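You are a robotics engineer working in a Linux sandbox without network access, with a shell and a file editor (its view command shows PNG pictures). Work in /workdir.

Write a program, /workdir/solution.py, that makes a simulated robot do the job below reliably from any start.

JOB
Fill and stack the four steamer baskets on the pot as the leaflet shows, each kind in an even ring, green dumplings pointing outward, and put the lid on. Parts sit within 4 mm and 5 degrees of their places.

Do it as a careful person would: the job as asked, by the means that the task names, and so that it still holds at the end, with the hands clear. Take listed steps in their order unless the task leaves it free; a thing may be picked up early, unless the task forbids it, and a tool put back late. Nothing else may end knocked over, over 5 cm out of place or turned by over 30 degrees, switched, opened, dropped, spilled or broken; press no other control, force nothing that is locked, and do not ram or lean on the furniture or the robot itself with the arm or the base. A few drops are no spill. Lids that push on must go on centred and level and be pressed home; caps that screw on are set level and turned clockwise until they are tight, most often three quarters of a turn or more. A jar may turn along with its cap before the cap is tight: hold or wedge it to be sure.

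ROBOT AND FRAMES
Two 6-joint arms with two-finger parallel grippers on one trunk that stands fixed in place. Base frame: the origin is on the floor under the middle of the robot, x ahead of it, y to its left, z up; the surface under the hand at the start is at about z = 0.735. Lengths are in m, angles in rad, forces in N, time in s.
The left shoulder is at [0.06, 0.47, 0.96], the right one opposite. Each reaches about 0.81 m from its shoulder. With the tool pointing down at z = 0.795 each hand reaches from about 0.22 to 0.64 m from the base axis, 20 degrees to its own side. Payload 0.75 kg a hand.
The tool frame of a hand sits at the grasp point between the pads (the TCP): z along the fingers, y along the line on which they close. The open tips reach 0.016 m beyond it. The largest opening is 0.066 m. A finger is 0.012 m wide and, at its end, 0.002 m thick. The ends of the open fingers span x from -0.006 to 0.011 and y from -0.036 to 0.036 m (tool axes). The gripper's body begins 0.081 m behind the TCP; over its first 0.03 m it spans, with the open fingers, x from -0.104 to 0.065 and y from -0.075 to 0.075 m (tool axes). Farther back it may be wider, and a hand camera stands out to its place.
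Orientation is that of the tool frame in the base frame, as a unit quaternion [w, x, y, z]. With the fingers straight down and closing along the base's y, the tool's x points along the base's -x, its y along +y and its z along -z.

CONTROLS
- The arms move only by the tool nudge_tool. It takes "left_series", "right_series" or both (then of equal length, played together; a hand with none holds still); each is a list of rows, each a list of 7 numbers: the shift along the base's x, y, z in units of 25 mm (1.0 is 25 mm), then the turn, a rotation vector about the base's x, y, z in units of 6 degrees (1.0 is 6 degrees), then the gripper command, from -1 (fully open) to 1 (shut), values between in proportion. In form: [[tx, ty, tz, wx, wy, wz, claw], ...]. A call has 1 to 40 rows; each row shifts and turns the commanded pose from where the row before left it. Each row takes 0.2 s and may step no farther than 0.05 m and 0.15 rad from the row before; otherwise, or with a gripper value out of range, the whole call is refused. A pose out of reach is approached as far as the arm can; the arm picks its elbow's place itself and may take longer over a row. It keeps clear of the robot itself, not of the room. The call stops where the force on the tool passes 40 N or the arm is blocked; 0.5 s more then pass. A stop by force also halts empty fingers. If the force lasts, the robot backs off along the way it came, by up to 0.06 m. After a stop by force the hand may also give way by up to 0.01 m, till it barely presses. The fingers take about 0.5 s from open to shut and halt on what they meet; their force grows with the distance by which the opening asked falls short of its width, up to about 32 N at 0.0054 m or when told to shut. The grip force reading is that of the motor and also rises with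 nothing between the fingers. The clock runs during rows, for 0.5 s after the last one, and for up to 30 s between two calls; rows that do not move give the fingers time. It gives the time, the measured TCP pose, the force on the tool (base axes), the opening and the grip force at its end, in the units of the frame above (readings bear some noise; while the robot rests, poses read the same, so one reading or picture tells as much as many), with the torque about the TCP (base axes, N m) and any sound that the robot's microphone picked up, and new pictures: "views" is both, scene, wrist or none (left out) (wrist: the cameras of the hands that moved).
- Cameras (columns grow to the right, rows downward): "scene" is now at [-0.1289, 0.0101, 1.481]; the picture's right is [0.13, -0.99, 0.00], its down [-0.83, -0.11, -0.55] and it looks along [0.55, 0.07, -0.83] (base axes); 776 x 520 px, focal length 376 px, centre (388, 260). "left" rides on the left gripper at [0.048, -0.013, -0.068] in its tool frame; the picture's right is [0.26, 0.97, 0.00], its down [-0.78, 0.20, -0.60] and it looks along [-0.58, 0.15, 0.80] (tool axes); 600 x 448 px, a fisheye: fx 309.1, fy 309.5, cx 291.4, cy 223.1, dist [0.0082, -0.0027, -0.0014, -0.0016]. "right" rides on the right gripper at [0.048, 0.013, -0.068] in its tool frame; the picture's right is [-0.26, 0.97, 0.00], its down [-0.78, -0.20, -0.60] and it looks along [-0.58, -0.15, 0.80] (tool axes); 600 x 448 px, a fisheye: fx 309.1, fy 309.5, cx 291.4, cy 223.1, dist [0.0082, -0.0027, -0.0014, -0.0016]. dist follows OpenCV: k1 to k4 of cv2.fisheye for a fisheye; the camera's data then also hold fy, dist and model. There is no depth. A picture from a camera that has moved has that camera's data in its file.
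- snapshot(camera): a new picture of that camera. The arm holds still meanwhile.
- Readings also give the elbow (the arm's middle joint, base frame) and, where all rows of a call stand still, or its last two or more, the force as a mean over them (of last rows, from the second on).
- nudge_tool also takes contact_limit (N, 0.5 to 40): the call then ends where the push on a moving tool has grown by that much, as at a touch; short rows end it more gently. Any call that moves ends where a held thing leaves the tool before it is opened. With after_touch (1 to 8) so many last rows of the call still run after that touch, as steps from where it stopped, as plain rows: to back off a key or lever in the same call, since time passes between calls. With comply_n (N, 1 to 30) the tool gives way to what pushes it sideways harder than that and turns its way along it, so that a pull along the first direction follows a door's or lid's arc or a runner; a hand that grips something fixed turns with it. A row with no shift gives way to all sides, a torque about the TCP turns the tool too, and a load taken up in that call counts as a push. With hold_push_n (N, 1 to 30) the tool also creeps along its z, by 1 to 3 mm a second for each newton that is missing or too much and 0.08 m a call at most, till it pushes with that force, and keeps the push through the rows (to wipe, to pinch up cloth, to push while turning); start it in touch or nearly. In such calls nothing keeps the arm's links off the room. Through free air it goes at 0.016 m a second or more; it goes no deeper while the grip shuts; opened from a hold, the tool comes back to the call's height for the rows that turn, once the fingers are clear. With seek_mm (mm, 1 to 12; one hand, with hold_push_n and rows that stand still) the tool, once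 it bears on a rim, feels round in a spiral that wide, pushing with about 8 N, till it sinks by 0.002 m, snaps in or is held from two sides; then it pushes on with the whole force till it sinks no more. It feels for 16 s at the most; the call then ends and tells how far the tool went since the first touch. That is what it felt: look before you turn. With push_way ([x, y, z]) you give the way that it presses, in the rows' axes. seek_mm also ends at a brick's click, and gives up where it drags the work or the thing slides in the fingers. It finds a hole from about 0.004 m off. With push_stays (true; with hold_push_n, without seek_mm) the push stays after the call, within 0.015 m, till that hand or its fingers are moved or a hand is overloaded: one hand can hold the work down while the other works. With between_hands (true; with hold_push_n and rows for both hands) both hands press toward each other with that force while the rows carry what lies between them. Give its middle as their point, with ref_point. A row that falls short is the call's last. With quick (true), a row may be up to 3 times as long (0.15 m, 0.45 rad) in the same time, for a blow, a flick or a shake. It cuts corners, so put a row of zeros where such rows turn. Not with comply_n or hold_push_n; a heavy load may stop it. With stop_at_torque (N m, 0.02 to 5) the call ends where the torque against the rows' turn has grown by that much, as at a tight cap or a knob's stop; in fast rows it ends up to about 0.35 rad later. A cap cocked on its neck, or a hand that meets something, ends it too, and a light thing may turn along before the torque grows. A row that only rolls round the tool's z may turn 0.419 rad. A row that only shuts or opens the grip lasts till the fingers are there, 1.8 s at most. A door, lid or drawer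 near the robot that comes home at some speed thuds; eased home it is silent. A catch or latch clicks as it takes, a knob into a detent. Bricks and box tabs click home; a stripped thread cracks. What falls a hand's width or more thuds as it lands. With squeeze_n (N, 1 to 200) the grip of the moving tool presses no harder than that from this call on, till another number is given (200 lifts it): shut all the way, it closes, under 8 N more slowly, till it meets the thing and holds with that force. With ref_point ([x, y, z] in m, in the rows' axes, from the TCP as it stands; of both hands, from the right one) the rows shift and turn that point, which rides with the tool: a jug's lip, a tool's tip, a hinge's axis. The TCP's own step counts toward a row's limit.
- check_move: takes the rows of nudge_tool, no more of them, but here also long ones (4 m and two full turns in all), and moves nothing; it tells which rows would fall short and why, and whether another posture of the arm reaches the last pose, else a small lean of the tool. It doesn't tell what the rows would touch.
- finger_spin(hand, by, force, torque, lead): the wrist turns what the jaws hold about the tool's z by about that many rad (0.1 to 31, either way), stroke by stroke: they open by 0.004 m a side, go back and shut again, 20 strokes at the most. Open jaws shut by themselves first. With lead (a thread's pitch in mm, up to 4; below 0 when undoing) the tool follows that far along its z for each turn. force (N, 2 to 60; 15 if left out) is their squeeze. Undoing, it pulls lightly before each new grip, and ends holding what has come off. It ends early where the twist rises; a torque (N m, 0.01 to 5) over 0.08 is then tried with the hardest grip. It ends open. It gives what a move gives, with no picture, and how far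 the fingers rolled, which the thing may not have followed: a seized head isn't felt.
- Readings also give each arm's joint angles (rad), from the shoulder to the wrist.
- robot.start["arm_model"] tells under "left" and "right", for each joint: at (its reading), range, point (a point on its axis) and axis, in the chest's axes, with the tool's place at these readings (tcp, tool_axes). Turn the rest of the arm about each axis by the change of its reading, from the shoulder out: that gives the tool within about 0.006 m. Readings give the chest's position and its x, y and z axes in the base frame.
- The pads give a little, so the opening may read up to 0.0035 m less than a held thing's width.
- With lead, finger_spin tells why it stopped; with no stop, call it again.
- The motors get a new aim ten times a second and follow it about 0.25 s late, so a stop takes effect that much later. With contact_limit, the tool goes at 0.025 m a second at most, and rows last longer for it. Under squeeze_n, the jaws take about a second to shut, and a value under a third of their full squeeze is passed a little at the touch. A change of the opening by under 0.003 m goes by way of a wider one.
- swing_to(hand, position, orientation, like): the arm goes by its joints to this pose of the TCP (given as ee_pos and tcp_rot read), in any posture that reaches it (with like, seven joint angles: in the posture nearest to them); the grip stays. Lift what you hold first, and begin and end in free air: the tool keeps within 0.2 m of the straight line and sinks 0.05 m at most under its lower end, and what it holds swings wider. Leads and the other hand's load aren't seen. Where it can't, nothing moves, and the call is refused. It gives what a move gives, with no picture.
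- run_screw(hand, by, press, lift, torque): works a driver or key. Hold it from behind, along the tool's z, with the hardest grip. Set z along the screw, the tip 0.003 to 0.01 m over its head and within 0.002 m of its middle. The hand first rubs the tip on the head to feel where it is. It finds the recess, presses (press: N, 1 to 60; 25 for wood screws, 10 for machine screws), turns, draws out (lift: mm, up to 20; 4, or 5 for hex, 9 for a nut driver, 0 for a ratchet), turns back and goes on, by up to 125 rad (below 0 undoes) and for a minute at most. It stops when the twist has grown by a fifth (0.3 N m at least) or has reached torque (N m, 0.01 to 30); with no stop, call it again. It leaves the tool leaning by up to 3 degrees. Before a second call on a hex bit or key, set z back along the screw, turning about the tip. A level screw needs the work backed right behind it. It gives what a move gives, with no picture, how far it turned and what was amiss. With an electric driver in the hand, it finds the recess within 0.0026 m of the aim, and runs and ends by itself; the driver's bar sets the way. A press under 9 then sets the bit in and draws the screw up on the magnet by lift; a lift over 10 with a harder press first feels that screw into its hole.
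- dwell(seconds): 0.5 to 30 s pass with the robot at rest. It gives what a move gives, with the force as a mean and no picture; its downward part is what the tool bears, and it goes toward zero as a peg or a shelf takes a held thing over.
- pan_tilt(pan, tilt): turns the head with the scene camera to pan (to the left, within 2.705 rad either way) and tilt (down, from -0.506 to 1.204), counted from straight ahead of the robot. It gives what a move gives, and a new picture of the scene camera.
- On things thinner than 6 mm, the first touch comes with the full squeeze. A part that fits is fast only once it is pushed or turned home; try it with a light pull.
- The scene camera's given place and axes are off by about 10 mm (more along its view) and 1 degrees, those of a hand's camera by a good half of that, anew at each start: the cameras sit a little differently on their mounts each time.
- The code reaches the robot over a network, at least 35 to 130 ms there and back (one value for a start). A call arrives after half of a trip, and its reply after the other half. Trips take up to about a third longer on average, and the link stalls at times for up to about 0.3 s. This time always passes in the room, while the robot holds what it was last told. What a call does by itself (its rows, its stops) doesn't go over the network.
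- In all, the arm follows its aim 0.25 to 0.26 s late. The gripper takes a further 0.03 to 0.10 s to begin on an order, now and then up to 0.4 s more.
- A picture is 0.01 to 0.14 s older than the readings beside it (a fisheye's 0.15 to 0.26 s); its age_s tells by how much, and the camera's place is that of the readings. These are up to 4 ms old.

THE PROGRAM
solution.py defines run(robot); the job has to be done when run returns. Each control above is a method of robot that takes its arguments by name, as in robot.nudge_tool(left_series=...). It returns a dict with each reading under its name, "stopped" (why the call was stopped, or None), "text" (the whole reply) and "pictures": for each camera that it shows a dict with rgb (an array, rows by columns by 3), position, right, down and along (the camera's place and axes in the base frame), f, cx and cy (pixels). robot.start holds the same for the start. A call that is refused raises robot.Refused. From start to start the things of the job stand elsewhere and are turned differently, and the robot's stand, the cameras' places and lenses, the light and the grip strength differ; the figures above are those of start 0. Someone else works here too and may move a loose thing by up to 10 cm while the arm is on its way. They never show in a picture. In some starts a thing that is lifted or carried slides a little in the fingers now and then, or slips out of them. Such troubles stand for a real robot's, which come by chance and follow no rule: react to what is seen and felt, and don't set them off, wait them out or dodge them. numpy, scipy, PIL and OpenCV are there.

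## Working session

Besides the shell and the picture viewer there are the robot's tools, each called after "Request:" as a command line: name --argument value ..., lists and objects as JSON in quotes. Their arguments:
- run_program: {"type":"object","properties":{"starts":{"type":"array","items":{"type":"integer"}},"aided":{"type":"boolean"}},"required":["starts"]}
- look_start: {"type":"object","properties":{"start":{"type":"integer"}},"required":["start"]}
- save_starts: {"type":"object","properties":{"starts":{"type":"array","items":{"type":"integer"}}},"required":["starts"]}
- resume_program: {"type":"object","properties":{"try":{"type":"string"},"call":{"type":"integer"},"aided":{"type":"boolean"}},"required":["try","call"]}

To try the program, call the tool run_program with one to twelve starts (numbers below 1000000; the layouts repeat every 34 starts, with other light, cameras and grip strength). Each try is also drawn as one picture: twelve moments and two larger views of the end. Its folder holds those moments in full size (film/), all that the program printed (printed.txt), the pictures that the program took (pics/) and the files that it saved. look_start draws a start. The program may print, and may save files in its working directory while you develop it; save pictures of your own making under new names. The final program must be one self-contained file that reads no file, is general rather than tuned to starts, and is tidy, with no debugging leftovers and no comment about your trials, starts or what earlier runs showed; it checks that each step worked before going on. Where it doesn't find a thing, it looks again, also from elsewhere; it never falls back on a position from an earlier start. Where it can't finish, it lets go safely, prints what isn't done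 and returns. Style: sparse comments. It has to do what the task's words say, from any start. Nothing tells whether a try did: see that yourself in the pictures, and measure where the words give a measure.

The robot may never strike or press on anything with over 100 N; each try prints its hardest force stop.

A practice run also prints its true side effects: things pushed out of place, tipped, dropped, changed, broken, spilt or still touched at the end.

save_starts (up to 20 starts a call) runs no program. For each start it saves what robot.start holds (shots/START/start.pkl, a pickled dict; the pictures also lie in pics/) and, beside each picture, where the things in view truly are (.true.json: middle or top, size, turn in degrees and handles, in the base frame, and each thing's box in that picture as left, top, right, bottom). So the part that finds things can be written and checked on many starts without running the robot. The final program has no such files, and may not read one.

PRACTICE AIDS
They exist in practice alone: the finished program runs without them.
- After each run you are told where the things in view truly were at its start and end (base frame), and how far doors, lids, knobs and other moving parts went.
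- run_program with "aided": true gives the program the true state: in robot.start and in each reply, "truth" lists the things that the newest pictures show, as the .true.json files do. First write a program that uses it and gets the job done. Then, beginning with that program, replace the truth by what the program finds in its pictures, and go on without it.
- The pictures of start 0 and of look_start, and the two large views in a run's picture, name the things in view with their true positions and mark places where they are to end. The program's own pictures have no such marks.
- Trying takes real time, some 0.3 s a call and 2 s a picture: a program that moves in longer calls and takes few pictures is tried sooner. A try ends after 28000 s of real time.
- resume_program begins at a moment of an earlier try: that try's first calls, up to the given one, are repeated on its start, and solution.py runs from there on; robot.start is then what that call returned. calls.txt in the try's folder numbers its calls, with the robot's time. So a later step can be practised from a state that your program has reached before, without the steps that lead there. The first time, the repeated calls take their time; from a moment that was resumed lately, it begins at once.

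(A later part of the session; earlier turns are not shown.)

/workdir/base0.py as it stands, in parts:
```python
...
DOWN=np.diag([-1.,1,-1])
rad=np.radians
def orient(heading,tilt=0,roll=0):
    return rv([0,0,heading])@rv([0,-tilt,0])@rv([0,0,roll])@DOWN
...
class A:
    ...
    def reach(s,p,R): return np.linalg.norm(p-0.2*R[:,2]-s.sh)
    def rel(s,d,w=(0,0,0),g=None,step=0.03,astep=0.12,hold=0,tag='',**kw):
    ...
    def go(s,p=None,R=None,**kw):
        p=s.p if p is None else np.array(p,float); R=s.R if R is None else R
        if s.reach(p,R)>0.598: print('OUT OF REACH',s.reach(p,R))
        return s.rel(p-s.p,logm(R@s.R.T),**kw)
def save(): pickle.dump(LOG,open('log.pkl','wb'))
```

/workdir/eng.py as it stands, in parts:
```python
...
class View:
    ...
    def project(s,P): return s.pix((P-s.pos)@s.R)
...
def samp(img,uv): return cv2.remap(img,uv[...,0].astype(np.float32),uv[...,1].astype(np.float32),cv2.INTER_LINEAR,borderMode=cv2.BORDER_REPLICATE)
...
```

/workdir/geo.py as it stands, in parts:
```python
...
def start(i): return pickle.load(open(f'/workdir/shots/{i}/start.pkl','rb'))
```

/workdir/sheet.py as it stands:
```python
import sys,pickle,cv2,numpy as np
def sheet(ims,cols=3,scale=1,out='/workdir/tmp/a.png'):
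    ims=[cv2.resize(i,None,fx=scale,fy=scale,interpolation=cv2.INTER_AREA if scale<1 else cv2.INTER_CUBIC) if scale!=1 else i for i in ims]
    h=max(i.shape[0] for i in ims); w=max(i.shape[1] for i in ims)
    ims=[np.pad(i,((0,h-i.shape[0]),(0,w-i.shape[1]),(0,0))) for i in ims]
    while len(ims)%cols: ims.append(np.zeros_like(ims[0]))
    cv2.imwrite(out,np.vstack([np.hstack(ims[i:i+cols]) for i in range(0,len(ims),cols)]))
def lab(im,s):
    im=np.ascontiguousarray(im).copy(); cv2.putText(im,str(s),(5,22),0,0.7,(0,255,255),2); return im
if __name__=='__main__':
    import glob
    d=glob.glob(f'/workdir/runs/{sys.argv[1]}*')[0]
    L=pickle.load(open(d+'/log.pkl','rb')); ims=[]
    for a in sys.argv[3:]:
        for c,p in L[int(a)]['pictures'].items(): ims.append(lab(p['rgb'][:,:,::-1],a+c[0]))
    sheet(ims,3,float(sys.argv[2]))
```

View /workdir/tmp/b.png

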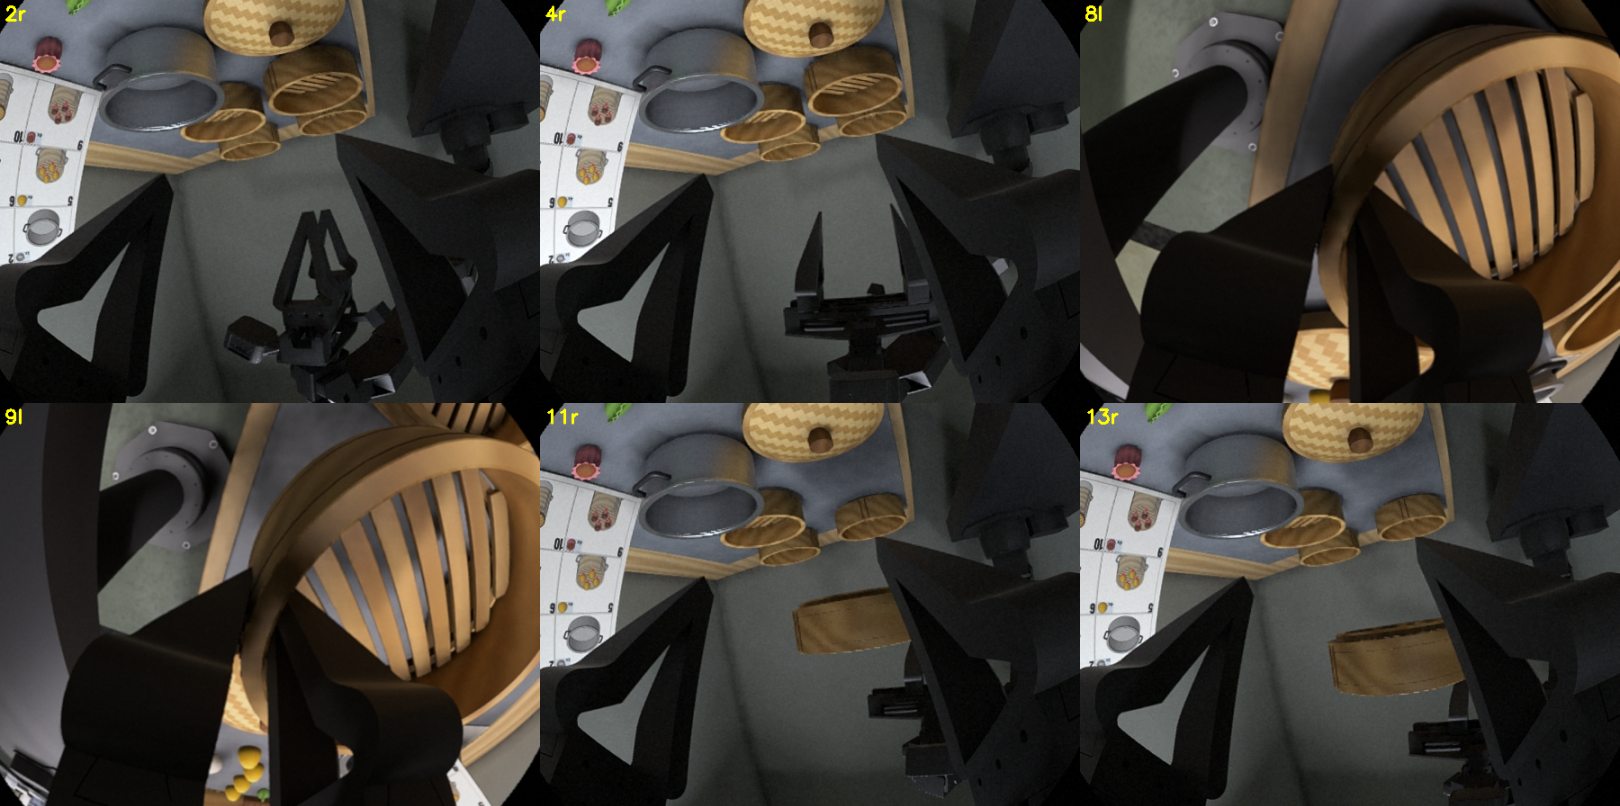

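View /workdir/tmp/a.png

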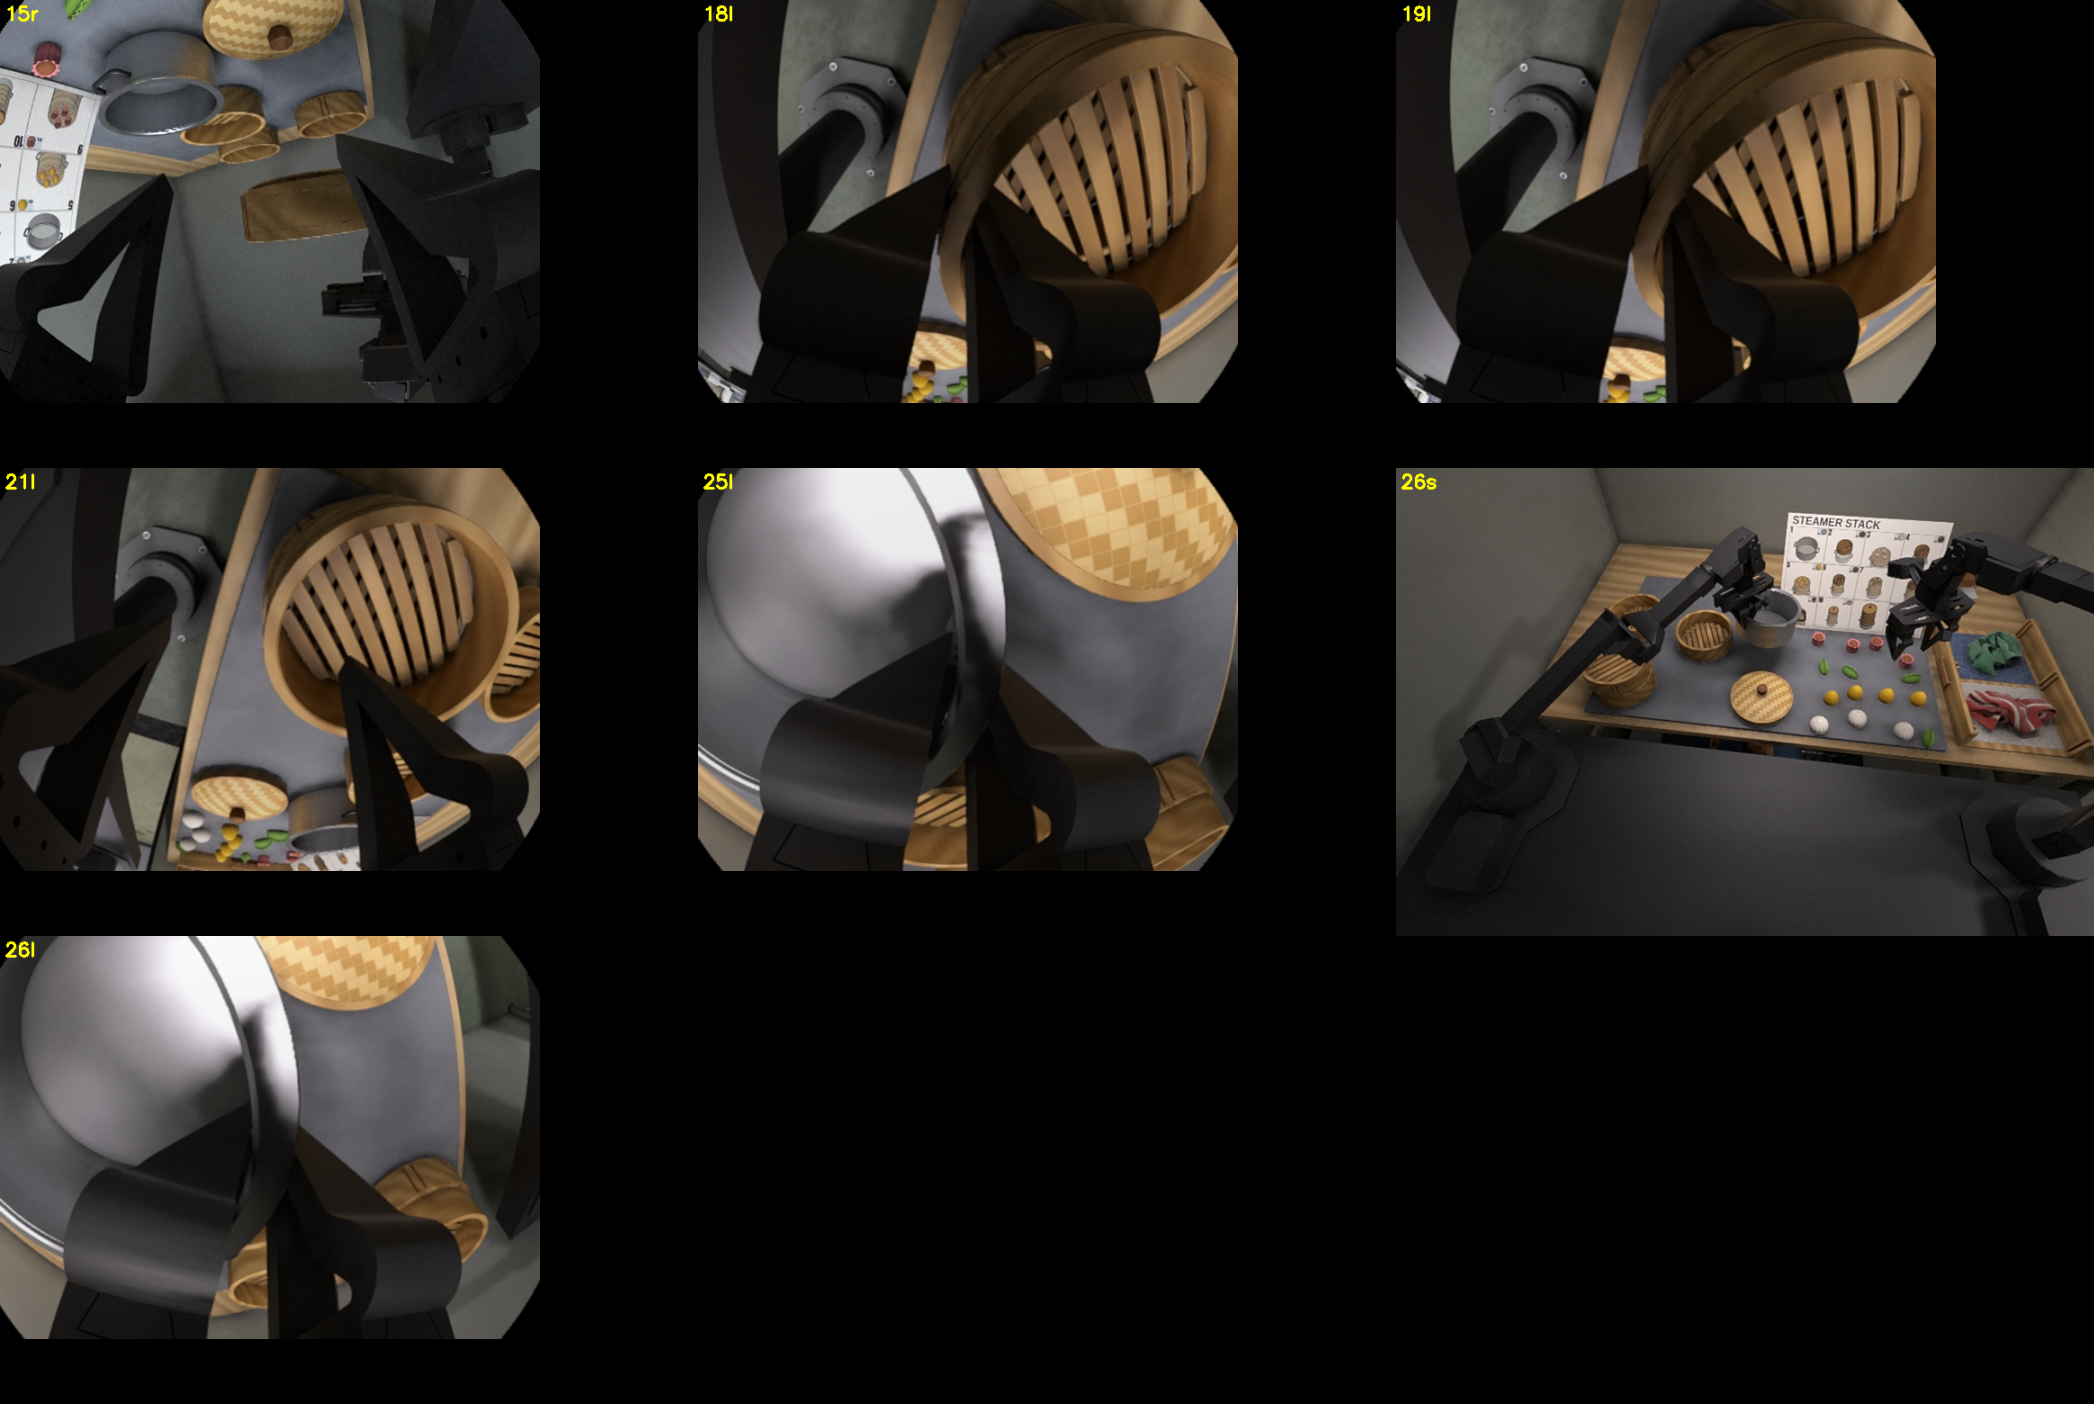

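```bash
cd /workdir; cat runs/006_start0/calls.txt | sed -n 24,28p; cat base0.py > solution.py; cat >> solution.py <<'EOF'
def run(robot):
    L=A(robot,'left'); L.g=1
    h=np.arctan2(0.025-0.47,0.542-0.06); u=np.array([np.cos(h),np.sin(h),0]); n=np.array([-u[1],u[0],0])
    L.rel(-0.012*u+[0,0,0.04],-n*rad(6),hold=1,step=0.01)
    L.rel([0,0,0.06],hold=1,views='both',step=0.01)
    L.rel([-0.15,0.155,0],hold=1,views='both',step=0.015)
    L.rel([0,0,-0.07],n*rad(6),hold=1,views='wrist',step=0.01)
    L.rel([0,0,-0.03],hold=1,views='wrist',step=0.005)
    L.rel([0,0,0],g=-0.3,hold=3)
    L.rel([0,0,0.12],hold=1,g=-0.3,views='both')
    L.go([0.38,0.2,0.93],orient(-0.5),g=-1,hold=1,views='wrist')
    save()
EOF
```

```text
24 41.7 s nudge_tool
25 42.8 s nudge_tool
26 44.8 s nudge_tool
27 47.7 s nudge_tool
28 48.8 s nudge_tool
```

Request:
resume_program --try "006_start0" --call 26 --aided true

```text
start 0: the program ran to its end; ended at 63 s after 8 calls; force stops 2, the hardest at 40 N; side effects: none; picture: runs/007_start0/film.png
truly, at the start (base frame, m): steamer pot middle [0.542, 0.025, 0.784], turned -90.0 degrees; bamboo steamer basket middle [0.378, 0.387, 0.774], turned -90.0 degrees; frozen white bun middle [0.31, -0.122, 0.763], turned -3.0 degrees; frozen white bun middle [0.34, -0.215, 0.763], turned -9.0 degrees; frozen white bun middle [0.318, -0.324, 0.763], turned -83.0 degrees; bamboo steamer basket middle [0.378, 0.207, 0.774], turned -53.0 degrees; frozen yellow corn cone middle [0.395, -0.153, 0.764], turned -81.0 degrees; frozen yellow corn cone middle [0.42, -0.215, 0.764], turned -2.0 degrees; frozen yellow corn cone middle [0.42, -0.295, 0.764], turned -9.0 degrees; frozen yellow corn cone middle [0.42, -0.375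, 0.764], turned -3.0 degrees; bamboo steamer basket middle [0.604, 0.42, 0.774], turned -166.0 degrees; frozen green dumpling middle [0.5, -0.135, 0.761], turned 8.0 degrees; frozen green dumpling middle [0.489, -0.206, 0.761], turned -126.0 degrees; frozen green dumpling middle [0.309, -0.383, 0.761], turned -13.0 degrees; frozen green dumpling middle [0.488, -0.368, 0.761], turned 101.0 degrees; bamboo steamer basket middle [0.556, 0.207, 0.774], turned 21.0 degrees
truly, at the end (base frame, m): steamer pot middle [0.389, 0.187, 0.784], turned -86.0 degrees; bamboo steamer basket middle [0.38, 0.389, 0.774], turned -91.0 degrees; frozen white bun middle [0.31, -0.122, 0.763], turned -3.0 degrees; frozen white bun middle [0.34, -0.215, 0.763], turned -9.0 degrees; frozen white bun middle [0.318, -0.324, 0.763], turned -83.0 degrees; bamboo steamer basket middle [0.381, 0.396, 0.827], turned -41.0 degrees; frozen yellow corn cone middle [0.395, -0.153, 0.764], turned -81.0 degrees; frozen yellow corn cone middle [0.42, -0.215, 0.764], turned -2.0 degrees; frozen yellow corn cone middle [0.42, -0.295, 0.764], turned -9.0 degrees; frozen yellow corn cone middle [0.42, -0.375, 0.764], turned -3.0 degrees; bamboo steamer basket middle [0.604, 0.42, 0.774], turned -166.0 degrees; frozen green dumpling middle [0.5, -0.135, 0.761], turned 8.0 degrees; frozen green dumpling middle [0.489, -0.206, 0.761], turned -126.0 degrees; frozen green dumpling middle [0.309, -0.383, 0.761], turned -13.0 degrees; frozen green dumpling middle [0.488, -0.368, 0.761], turned 101.0 degrees; bamboo steamer basket middle [0.558, 0.231, 0.774], turned 12.0 degrees
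0  l t 46.5 d [-8.8  8.1 40. ] got [-13.1  13.5  -0.7] p [0.4739 0.0816 0.8034] rerr [2.7 2.7 0.2] F [24.0, -23.7, -13.3] w 0.0053 31.9  
1  l t 48.5 d [ 0.  0. 60.] got [-5.2  7.5 25. ] p [0.4687 0.0891 0.8284] rerr [3.1 3.3 0.5] F [0.0, 0.6, -5.3] w 0.0054 32.2 stopped in row 7 (left hand): the arm was blocked; the commanded pose is now the measured one 
2  l t 52.3 d [-150.  155.    0.] got [-153.5  155.    -1.8] p [0.3152 0.2441 0.8266] rerr [0.8 0.7 0.1] F [5.2, -5.9, -12.3] w 0.0054 31.8  
3  l t 54.6 d [  0.   0. -70.] got [  9.3  -6.9 -35. ] p [0.3245 0.2372 0.7916] rerr [-3.5 -3.7 -0.2] F [-4.1, 1.6, 3.9] w 0.0093 32.0 stopped in row 9 (left hand): the force on the tool passed its limit at 40 N (the readings are from after the stop); the commanded pose is now the measured one 
4  l t 56.8 d [  0.   0. -30.] got [ 6.8 -6.1 -8.6] p [0.3313 0.2311 0.783 ] rerr [-1.6 -1.8 -0.2] F [-5.4, 3.6, 6.6] w 0.0069 32.0 stopped in row 7 (left hand): the force on the tool passed its limit at 40 N (the readings are from after the stop); the commanded pose is now the measured one 
5  l t 58.3 d [0. 0. 0.] got [ 0.5 -0.5  2.5] p [0.3318 0.2306 0.7855] rerr [-0.3 -0.2  0. ] F [-0.1, -0.8, 0.3] w 0.0433 0.0  
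6  l t 59.9 d [  0.   0. 120.] got [ -3.6   2.6 110.4] p [0.3282 0.2332 0.8959] rerr [0.9 1.  0. ] F [-0.2, 0.0, -3.7] w 0.0433 0.1  
7  l t 62.8 d [ 51.8 -33.2  34.1] got [ 52.3 -34.1  40.4] p [0.3805 0.1991 0.9363] rerr [-0.9  1.5  0. ] F [-5.3, 3.4, -1.9] w 0.066 0.1
```

```bash
cd /workdir; cat base0.py > solution.py; cat >> solution.py <<'EOF'
def run(robot):
    L=A(robot,'left'); Rr=A(robot,'right'); rng=np.random.default_rng(1)
    T=[t for t in robot.start['truth'] if 'pot' in t['name']][0]['centre']; pot=np.array([T[0],T[1],0])
    n=np.array([np.cos(rad(30)),0,-0.5]); up=np.array([0.5,0,np.cos(rad(30))])
    L.go([0.33,0.33,1.0],hold=1)
    for (y,s,dist) in [(-0.29,0.205,0.115),(-0.29,0.2,0.11),(-0.29,0.13,0.11),(-0.28,0.125,0.108),(-0.19,0.2,0.12),(-0.19,0.13,0.11),(-0.39,0.13,0.11),(-0.10,0.13,0.12),(-0.10,0.12,0.115),(-0.12,0.075,0.13)]:
        pt=pot+[0.108,y,0.747]+up*s
        hd=np.arctan2(pt[1]+0.47,pt[0]-0.06)
        for t in range(24,60,2):
            R=orient(hd*0.8,rad(t)); al=R@np.array([-0.58,-0.15,0.80]); p=pt-al*(dist-0.084)+[0,0,0.005]
            if Rr.reach(p,R)<0.585: break
        if Rr.reach(p,R)<0.585 and p[2]>0.85: Rr.go(p,R,hold=1,views='wrist',tag='leaf')
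    Rr.go([0.36,-0.3,1.0],DOWN)
    c=pot+[-0.12,0.26,0.93]
    L.go(c,orient(-0.5),hold=1,views='wrist',tag='walk')
    for k in range(14):
        L.go(c+rng.uniform(-1,1,3)*0.012,orient(-0.5),hold=1,views='wrist',tag='walk')
    for k in range(16):
        L.go(c+rng.uniform(-1,1,3)*[0.06,0.09,0.05]+[0,0,0.02],orient(-0.5+[-2.2,-1,0,1,2.2][k*5//16]+rng.uniform(-.3,.3)),hold=1,views='wrist',tag='walk')
    save()
EOF
```

```text
(no output)
```

Request:
run_program --starts '[5,12,11]' --aided true

```text
start 5: the program ran to its end; ended at 72 s after 42 calls; force stops 0; side effects: none; picture: runs/008_start5/film.png
truly, at the start (base frame, m): steamer pot middle [0.542, 0.025, 0.784], turned -90.0 degrees; bamboo steamer basket middle [0.378, 0.387, 0.774], turned -90.0 degrees; frozen white bun middle [0.297, -0.134, 0.763], turned -30.0 degrees; frozen white bun middle [0.34, -0.215, 0.763], turned -9.0 degrees; frozen white bun middle [0.303, -0.281, 0.763], turned 166.0 degrees; bamboo steamer basket middle [0.378, 0.207, 0.774], turned -53.0 degrees; frozen yellow corn cone middle [0.472, -0.135, 0.764], turned -128.0 degrees; frozen yellow corn cone middle [0.42, -0.215, 0.764], turned -3.0 degrees; frozen yellow corn cone middle [0.42, -0.295, 0.764], turned -9.0 degrees; frozen yellow corn cone middle [0.42, -0.375, 0.764], turned -3.0 degrees; bamboo steamer basket middle [0.556, 0.387, 0.774], turned -16.0 degrees; frozen green dumpling middle [0.596, -0.285, 0.761], turned 111.0 degrees; frozen green dumpling middle [0.335, -0.362, 0.761], turned 141.0 degrees; frozen green dumpling middle [0.485, -0.211, 0.761], turned -95.0 degrees; frozen green dumpling middle [0.497, -0.323, 0.761], turned -132.0 degrees; bamboo steamer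 basket middle [0.556, 0.207, 0.774], turned 21.0 degrees
truly, at the end (base frame, m): steamer pot middle [0.542, 0.025, 0.784], turned -90.0 degrees; bamboo steamer basket middle [0.378, 0.387, 0.774], turned -90.0 degrees; frozen white bun middle [0.297, -0.134, 0.763], turned -30.0 degrees; frozen white bun middle [0.34, -0.215, 0.763], turned -9.0 degrees; frozen white bun middle [0.303, -0.281, 0.763], turned 166.0 degrees; bamboo steamer basket middle [0.378, 0.207, 0.774], turned -53.0 degrees; frozen yellow corn cone middle [0.472, -0.135, 0.764], turned -128.0 degrees; frozen yellow corn cone middle [0.42, -0.215, 0.764], turned -3.0 degrees; frozen yellow corn cone middle [0.42, -0.295, 0.764], turned -9.0 degrees; frozen yellow corn cone middle [0.42, -0.375, 0.764], turned -3.0 degrees; bamboo steamer basket middle [0.556, 0.387, 0.774], turned -16.0 degrees; frozen green dumpling middle [0.596, -0.285, 0.761], turned 111.0 degrees; frozen green dumpling middle [0.335, -0.362, 0.761], turned 141.0 degrees; frozen green dumpling middle [0.485, -0.211, 0.761], turned -95.0 degrees; frozen green dumpling middle [0.497, -0.323, 0.761], turned -132.0 degrees; bamboo steamer basket middle [0.556, 0.207, 0.774], turned 21.0 degrees
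 0.2856 0.9247] rerr [ 0.3  0.7 -0.3] F [6.6, -2.6, -0.9] w 0.066 0.0  
25 walk l t 40.0 d [-3.5  2.8 13.8] got [-3.2  2.  13.3] p [0.4118 0.2876 0.938 ] rerr [-0.4 -0.6  0.4] F [5.7, -3.0, -1.2] w 0.066 0.0  
26 walk l t 44.6 d [ 21.4 -45.8  46. ] got [ 18.7 -42.9  51.5] p [0.4305 0.2447 0.9895] rerr [0.1 2.3 0.3] F [-5.4, 3.4, -1.1] w 0.066 0.2  
27 walk l t 46.3 d [ -7.2  85.8 -74.7] got [ -8.1  84.  -77.6] p [0.4224 0.3287 0.9119] rerr [ 0.1  0.3 -0.7] F [5.8, -3.0, -0.9] w 0.066 0.1  
28 walk l t 47.3 d [21.6  8.   7.3] got [19.   9.7 10.1] p [0.4414 0.3384 0.922 ] rerr [-0.3 -0.6  0.2] F [-5.4, 2.0, -0.4] w 0.066 0.1  
29 walk l t 49.4 d [ -56.4 -128.7   63.5] got [ -55.2 -130.2   64.1] p [0.3862 0.2082 0.9861] rerr [ 0.5  0.  -0.3] F [-4.6, 4.0, -2.4] w 0.066 0.0  
30 walk l t 51.5 d [ 81.   71.7 -58.7] got [ 80.6  72.5 -59.2] p [0.4668 0.2807 0.9269] rerr [ 0.8  0.3 -0. ] F [-6.8, 2.6, 0.3] w 0.066 0.1  
31 walk l t 52.9 d [-27.3  43.9  56.7] got [-21.7  41.7  52.5] p [0.4451 0.3224 0.9794] rerr [-0.  -0.3 -0.1] F [7.3, -2.8, 0.1] w 0.066 0.1  
32 walk l t 54.6 d [-57.3 -12.3   1.1] got [-57.7 -10.8   4.4] p [0.3874 0.3116 0.9838] rerr [ 0.7 -0.2  0.2] F [6.2, -1.7, 0.7] w 0.066 0.0  
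33 walk l t 56.6 d [ -7.3 -29.8   5.7] got [-10.1 -28.5   7.5] p [0.3773 0.2831 0.9913] rerr [ 0.9 -0.2  0.1] F [-2.8, 2.0, -1.5] w 0.066 0.0  
34 walk l t 58.3 d [ 55.4 -83.7 -24. ] got [ 55.3 -84.8 -25.5] p [0.4326 0.1983 0.9658] rerr [ 0.3 -0.3 -0.2] F [-5.7, 3.9, -1.5] w 0.066 0.1  
35 walk l t 60.3 d [ 28.6 156.1   0.2] got [ 32.4 153.8  -4.9] p [0.465  0.3521 0.9609] rerr [-0.1  0.9  0.6] F [8.4, -1.6, 0.2] w 0.066 0.1  
36 walk l t 62.8 d [ -10.8 -119.    22.2] got [ -13.7 -116.6   27.2] p [0.4513 0.2355 0.9881] rerr [ 1.  -0.8 -0.1] F [-6.1, 3.3, -2.3] w 0.066 0.0  
37 walk l t 64.0 d [  9.8 -10.9 -50.6] got [ 12.6 -12.4 -46.7] p [0.4639 0.2231 0.9414] rerr [ 0.  -0.7 -0.1] F [1.6, -0.5, 3.6] w 0.066 0.0  
38 walk l t 65.3 d [-18.9   4.   -1.8] got [-19.4   4.5 -13.3] p [0.4445 0.2276 0.9281] rerr [0.9 1.5 0.2] F [6.1, -3.5, -0.4] w 0.066 0.1  
39 walk l t 68.9 d [-51.   43.2 -17.5] got [-52.1  42.5 -13.9] p [0.3924 0.2701 0.9142] rerr [ 2.2  0.3 -0.2] F [5.4, -4.1, 0.3] w 0.066 0.0  
40 walk l t 70.4 d [15.3 55.5 51.2] got [13.8 55.7 48. ] p [0.4062 0.3258 0.9622] rerr [0.4 0.6 0.2] F [-0.4, -0.6, -3.4] w 0.066 0.1  
41 walk l t 71.8 d [ 59.9 -17.   18.8] got [ 59.9 -19.5  25.8] p [0.4661 0.3063 0.988 ] rerr [-0.8 -1.  -0.3] F [-6.7, 2.1, -2.3] w 0.066 0.0

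start 12: the program ran to its end; ended at 71 s after 42 calls; force stops 0; side effects: none; picture: runs/008_start12/film.png
truly, at the start (base frame, m): steamer pot middle [0.542, 0.025, 0.784], turned -90.0 degrees; bamboo steamer basket middle [0.378, 0.387, 0.774], turned -90.0 degrees; frozen white bun middle [0.34, -0.135, 0.763], turned 0.0 degrees; frozen white bun middle [0.345, -0.256, 0.763], turned 117.0 degrees; frozen white bun middle [0.302, -0.326, 0.763], turned 7.0 degrees; bamboo steamer basket middle [0.378, 0.207, 0.774], turned -53.0 degrees; frozen yellow corn cone middle [0.457, -0.153, 0.764], turned -161.0 degrees; frozen yellow corn cone middle [0.42, -0.215, 0.764], turned -3.0 degrees; frozen yellow corn cone middle [0.42, -0.295, 0.764], turned -9.0 degrees; frozen yellow corn cone middle [0.42, -0.375, 0.764], turned -3.0 degrees; bamboo steamer basket middle [0.556, 0.387, 0.774], turned -16.0 degrees; frozen green dumpling middle [0.521, -0.154, 0.761], turned -11.0 degrees; frozen green dumpling middle [0.5, -0.215, 0.761], turned 6.0 degrees; frozen green dumpling middle [0.5, -0.295, 0.761], turned -5.0 degrees; frozen green dumpling middle [0.521, -0.392, 0.761], turned 40.0 degrees; bamboo steamer basket middle [0.556, 0.207, 0.774], turned 21.0 degrees
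truly, at the end (base frame, m): steamer pot middle [0.542, 0.025, 0.784], turned -90.0 degrees; bamboo steamer basket middle [0.378, 0.387, 0.774], turned -90.0 degrees; frozen white bun middle [0.34, -0.135, 0.763], turned 0.0 degrees; frozen white bun middle [0.345, -0.256, 0.763], turned 117.0 degrees; frozen white bun middle [0.302, -0.326, 0.763], turned 7.0 degrees; bamboo steamer basket middle [0.378, 0.207, 0.774], turned -53.0 degrees; frozen yellow corn cone middle [0.457, -0.153, 0.764], turned -161.0 degrees; frozen yellow corn cone middle [0.42, -0.215, 0.764], turned -3.0 degrees; frozen yellow corn cone middle [0.42, -0.295, 0.764], turned -9.0 degrees; frozen yellow corn cone middle [0.42, -0.375, 0.764], turned -3.0 degrees; bamboo steamer basket middle [0.556, 0.387, 0.774], turned -16.0 degrees; frozen green dumpling middle [0.521, -0.154, 0.761], turned -11.0 degrees; frozen green dumpling middle [0.5, -0.215, 0.761], turned 6.0 degrees; frozen green dumpling middle [0.5, -0.295, 0.761], turned -5.0 degrees; frozen green dumpling middle [0.521, -0.392, 0.761], turned 40.0 degrees; bamboo steamer basket middle [0.556, 0.207, 0.774], turned 21.0 degrees
 0.3  0.5 -0.3] F [6.6, -2.4, -0.7] w 0.0659 0.0  
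25 walk l t 39.3 d [-2.9  2.8 14.6] got [-1.9  1.  14.5] p [0.4125 0.2866 0.9384] rerr [-0.3 -0.5 -0.2] F [6.2, -3.4, -0.3] w 0.0659 0.1  
26 walk l t 44.0 d [ 20.7 -44.8  45.6] got [ 18.5 -42.3  51.2] p [0.431  0.2443 0.9896] rerr [-0.1  2.   0.7] F [-5.9, 3.3, -2.6] w 0.0659 0.0  
27 walk l t 45.6 d [ -7.7  86.2 -74.8] got [ -7.5  83.7 -79.1] p [0.4235 0.328  0.9105] rerr [ 0.4  0.6 -0.7] F [6.1, -3.0, -0.7] w 0.0659 0.1  
28 walk l t 46.7 d [20.5  8.7  8.7] got [17.8 10.2 12.5] p [0.4413 0.3382 0.923 ] rerr [-0.4 -0.7 -0.1] F [-6.4, 2.2, -1.0] w 0.0659 0.1  
29 walk l t 48.8 d [ -56.3 -128.5   62.5] got [ -53.6 -127.7   62.3] p [0.3877 0.2105 0.9853] rerr [ 0.5  0.  -0.2] F [-5.5, 3.9, -1.9] w 0.0659 0.1  
30 walk l t 50.8 d [ 79.5  69.4 -57.9] got [ 76.   68.4 -57.9] p [0.4637 0.2789 0.9274] rerr [ 0.7  0.1 -0.2] F [-6.0, 2.4, 0.3] w 0.0659 0.1  
31 walk l t 52.3 d [-24.2  45.7  56.2] got [-18.8  43.9  50.9] p [0.4449 0.3228 0.9783] rerr [0.2 0.1 0.4] F [7.5, -2.2, 1.9] w 0.0659 0.1  
32 walk l t 53.9 d [-57.1 -12.7   2.2] got [-57.6 -12.    4.7] p [0.3873 0.3108 0.983 ] rerr [ 0.8  0.1 -0. ] F [6.2, -3.2, 1.0] w 0.0659 0.0  
33 walk l t 56.0 d [ -7.2 -29.    6.5] got [ -9.2 -26.4   9.3] p [0.3781 0.2844 0.9923] rerr [ 1.1 -0.9 -0.1] F [-4.2, 3.4, -2.0] w 0.0659 0.0  
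34 walk l t 57.6 d [ 54.6 -85.  -25. ] got [ 54.8 -84.2 -24.9] p [0.4329 0.2002 0.9674] rerr [ 0.4 -0.3  0.2] F [-6.5, 4.1, -1.1] w 0.0659 0.1  
35 walk l t 59.7 d [ 28.3 154.2  -1.4] got [ 29.8 150.4  -6.8] p [0.4627 0.3506 0.9606] rerr [-0.2  1.2  0.3] F [8.2, -2.5, -0.1] w 0.0659 0.0  
36 walk l t 62.1 d [  -8.5 -117.5   22.5] got [ -10.9 -115.    28.1] p [0.4518 0.2356 0.9887] rerr [ 1.1 -0.7 -0.4] F [-6.0, 4.4, -2.2] w 0.0659 0.1  
37 walk l t 63.4 d [  9.3 -11.  -51.2] got [ 11.9 -10.9 -46.8] p [0.4637 0.2247 0.9419] rerr [ 0.2 -0.7  0. ] F [1.3, -0.9, 2.9] w 0.0659 0.0  
38 walk l t 64.7 d [-18.7   2.4  -2.3] got [-19.5   3.  -15. ] p [0.4442 0.2277 0.9269] rerr [0.8 1.3 0.6] F [7.9, -5.6, -0.1] w 0.0659 0.0  
39 walk l t 68.3 d [-50.7  43.1 -16.3] got [-51.6  40.2 -12.4] p [0.3926 0.2679 0.9145] rerr [ 2.3  0.2 -0.8] F [7.4, -4.8, -0.2] w 0.0659 0.0  
40 walk l t 69.8 d [15.1 57.7 50.9] got [13.6 59.  46.6] p [0.4062 0.3269 0.9611] rerr [-0.   0.8  0.6] F [0.7, -0.2, -4.2] w 0.0659 0.0  
41 walk l t 71.2 d [ 59.9 -18.1  19.9] got [ 58.9 -19.5  28. ] p [0.4651 0.3074 0.9891] rerr [-0.5 -1.1 -0.3] F [-6.6, 2.1, -2.5] w 0.0659 0.0

start 11: the program ran to its end; ended at 64 s after 40 calls; force stops 0; side effects: none; picture: runs/008_start11/film.png
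truly, at the start (base frame, m): steamer pot middle [0.542, 0.075, 0.784], turned -90.0 degrees; bamboo steamer basket middle [0.378, 0.437, 0.774], turned -90.0 degrees; frozen white bun middle [0.293, -0.076, 0.763], turned 8.0 degrees; frozen white bun middle [0.345, -0.229, 0.763], turned 59.0 degrees; frozen white bun middle [0.329, -0.329, 0.763], turned 50.0 degrees; bamboo steamer basket middle [0.378, 0.257, 0.774], turned -53.0 degrees; frozen yellow corn cone middle [0.42, -0.085, 0.764], turned 8.0 degrees; frozen yellow corn cone middle [0.42, -0.165, 0.764], turned -3.0 degrees; frozen yellow corn cone middle [0.42, -0.245, 0.764], turned -9.0 degrees; frozen yellow corn cone middle [0.42, -0.325, 0.764], turned -3.0 degrees; bamboo steamer basket middle [0.556, 0.437, 0.774], turned -16.0 degrees; frozen green dumpling middle [0.499, -0.052, 0.761], turned -180.0 degrees; frozen green dumpling middle [0.533, -0.186, 0.761], turned -4.0 degrees; frozen green dumpling middle [0.329, -0.143, 0.761], turned 82.0 degrees; frozen green dumpling middle [0.509, -0.346, 0.761], turned -41.0 degrees; bamboo steamer basket middle [0.556, 0.257, 0.774], turned 21.0 degrees
truly, at the end (base frame, m): steamer pot middle [0.542, 0.075, 0.784], turned -90.0 degrees; bamboo steamer basket middle [0.378, 0.437, 0.774], turned -90.0 degrees; frozen white bun middle [0.293, -0.076, 0.763], turned 8.0 degrees; frozen white bun middle [0.345, -0.229, 0.763], turned 59.0 degrees; frozen white bun middle [0.329, -0.329, 0.763], turned 50.0 degrees; bamboo steamer basket middle [0.378, 0.257, 0.774], turned -53.0 degrees; frozen yellow corn cone middle [0.42, -0.085, 0.764], turned 8.0 degrees; frozen yellow corn cone middle [0.42, -0.165, 0.764], turned -3.0 degrees;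 frozen yellow corn cone middle [0.42, -0.245, 0.764], turned -9.0 degrees; frozen yellow corn cone middle [0.42, -0.325, 0.764], turned -3.0 degrees; bamboo steamer basket middle [0.556, 0.437, 0.774], turned -16.0 degrees; frozen green dumpling middle [0.499, -0.052, 0.761], turned -180.0 degrees; frozen green dumpling middle [0.533, -0.186, 0.761], turned -4.0 degrees; frozen green dumpling middle [0.329, -0.143, 0.761], turned 82.0 degrees; frozen green dumpling middle [0.509, -0.346, 0.761], turned -41.0 degrees; bamboo steamer basket middle [0.556, 0.257, 0.774], turned 21.0 degrees
0.337  0.9305] rerr [0.2 0.3 0. ] F [6.4, -2.5, -0.1] w 0.066 0.1  
23 walk l t 33.1 d [-3.1  1.4  8. ] got [-1.9  0.9  7.3] p [0.4127 0.3379 0.9378] rerr [-0.1 -0.4  0. ] F [5.9, -1.8, -1.1] w 0.066 0.1  
24 walk l t 37.7 d [ 20.5 -46.1  46.2] got [ 18.1 -45.4  47.7] p [0.4308 0.2925 0.9855] rerr [-0.3  2.2  0.5] F [-4.9, 2.4, -1.8] w 0.066 0.1  
25 walk l t 39.3 d [ -7.5  88.  -70.7] got [ -7.2  86.8 -72.8] p [0.4236 0.3793 0.9127] rerr [ 0.3  0.6 -0.9] F [6.4, -2.1, -0.6] w 0.066 0.0  
26 walk l t 40.3 d [20.4  7.4  6.5] got [17.6  8.4 11.2] p [0.4412 0.3877 0.9239] rerr [-0.1 -0.8  0.2] F [-5.5, 0.9, -1.2] w 0.066 0.0  
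27 walk l t 42.2 d [ -56.2 -128.    61.6] got [ -52.8 -125.8   52.6] p [0.3884 0.2619 0.9765] rerr [ 0.7  1.1 -0.3] F [-0.4, 0.2, -3.6] w 0.066 0.0  
28 walk l t 44.2 d [ 78.8  68.  -49.1] got [ 74.4  66.1 -41.6] p [0.4628 0.328  0.9349] rerr [ 0.9 -0.6 -0. ] F [-6.2, 1.5, -0.6] w 0.066 0.1  
29 walk l t 45.6 d [-23.3  46.6  48.7] got [-16.9  44.5  44.5] p [0.4459 0.3725 0.9794] rerr [ 0.3 -0.3  0.1] F [6.1, -1.4, -0.7] w 0.066 0.0  
30 walk l t 47.2 d [-58.1 -12.4   1.1] got [-58.4 -10.3   3.6] p [0.3875 0.3622 0.983 ] rerr [ 0.4 -0.2  0.4] F [4.4, -1.8, 0.6] w 0.066 0.0  
31 walk l t 49.2 d [ -7.4 -30.4   6.5] got [-10.8 -30.5   8. ] p [0.3767 0.3317 0.991 ] rerr [ 0.7 -0.1 -0.3] F [-2.7, 1.6, -0.7] w 0.066 0.2  
32 walk l t 50.9 d [ 56.  -82.3 -23.7] got [ 54.6 -82.1 -24.2] p [0.4313 0.2496 0.9668] rerr [ 0.7 -0.3 -0. ] F [-5.5, 3.0, -2.1] w 0.066 0.0  
33 walk l t 52.9 d [ 29.9 154.8  -0.8] got [ 31.3 153.4  -5.7] p [0.4626 0.403  0.9611] rerr [-0.4  1.1  0.2] F [8.3, -0.1, 0.9] w 0.066 0.0  
34 walk l t 55.2 d [  -8.4 -119.9   22. ] got [  -7.7 -119.9   28.6] p [0.4549 0.2831 0.9897] rerr [ 1.3 -0.4 -0.4] F [-6.0, 2.2, -1.1] w 0.066 0.1  
35 walk l t 56.4 d [  6.2  -8.5 -52.2] got [  8.8  -8.4 -49. ] p [0.4637 0.2747 0.9407] rerr [ 0.3 -0.8  0.2] F [0.1, 0.0, 2.4] w 0.066 0.0  
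36 walk l t 57.6 d [-18.7   2.4  -1.1] got [-18.8   1.5 -12. ] p [0.4449 0.2762 0.9287] rerr [0.5 1.4 0.3] F [6.4, -3.3, -0.2] w 0.066 0.0  
37 walk l t 61.2 d [-51.4  44.6 -18.1] got [-53.8  43.8 -13.6] p [0.3911 0.32   0.9151] rerr [ 2.3  0.2 -0.9] F [5.9, -2.8, -0.4] w 0.066 0.0  
38 walk l t 62.6 d [16.6 55.6 50.3] got [13.8 56.8 45.5] p [0.4049 0.3768 0.9606] rerr [0.  0.7 0.6] F [-0.3, 0.3, -3.9] w 0.066 0.0  
39 walk l t 64.0 d [ 61.2 -18.   20.4] got [ 60.3 -16.5  27.8] p [0.4652 0.3603 0.9884] rerr [-0.4 -0.7 -0. ] F [-6.0, 0.6, -2.2] w 0.066 0.1
```

```bash
cd /workdir; ls -l --time-style=full-iso runs/*/log.pkl runs/*/solution.py | tail -12
```

```text
-rw-r--r-- 1 agent agent 23931151 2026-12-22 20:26:38.182480702 +0000 runs/005_start0/log.pkl
-rw-r--r-- 1 agent agent     3572 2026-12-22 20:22:54.439038574 +0000 runs/005_start0/solution.py
-rw-r--r-- 1 agent agent 22324536 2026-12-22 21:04:16.154563229 +0000 runs/006_start0/log.pkl
-rw-r--r-- 1 agent agent     3878 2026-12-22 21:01:18.811847222 +0000 runs/006_start0/solution.py
-rw-r--r-- 1 agent agent  8511594 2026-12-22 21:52:01.399476670 +0000 runs/007_start0/log.pkl
-rw-r--r-- 1 agent agent     2669 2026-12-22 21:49:37.434455991 +0000 runs/007_start0/solution.py
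-rw-r--r-- 1 agent agent 30840842 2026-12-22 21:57:17.278679497 +0000 runs/008_start11/log.pkl
-rw-r--r-- 1 agent agent     3358 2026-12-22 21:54:28.378250759 +0000 runs/008_start11/solution.py
-rw-r--r-- 1 agent agent 32463570 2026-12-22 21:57:31.102680002 +0000 runs/008_start12/log.pkl
-rw-r--r-- 1 agent agent     3358 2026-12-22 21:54:32.926019348 +0000 runs/008_start12/solution.py
-rw-r--r-- 1 agent agent 32463337 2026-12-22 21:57:35.586680166 +0000 runs/008_start5/log.pkl
-rw-r--r-- 1 agent agent     3358 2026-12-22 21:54:33.075658139 +0000 runs/008_start5/solution.py
```

```bash
cd /workdir; cat > an5.py <<'EOF'
from eng import *
n=np.array([np.cos(np.radians(30)),0,-0.5]); up=np.array([0.5,0,np.cos(np.radians(30))])
L=pickle.load(open('runs/008_start12/log.pkl','rb'))
ims=[]
for i,o in enumerate(L):
    if o['tag']!='leaf': continue
    v=View(o['pictures']['right'])
    ys,ss=np.meshgrid(np.arange(0.0,-0.45,-0.0008),np.arange(0.31,-0.02,-0.0008))
    P=np.array([0.65,0,0.747])+ys[...,None]*np.array([0,1,0])+ss[...,None]*up
    ims.append(lab(samp(v.rgb[:,:,::-1].copy(),v.project(P)),i))
sheet(ims,3)
EOF
python3 an5.py
```

```text
(no output)
```

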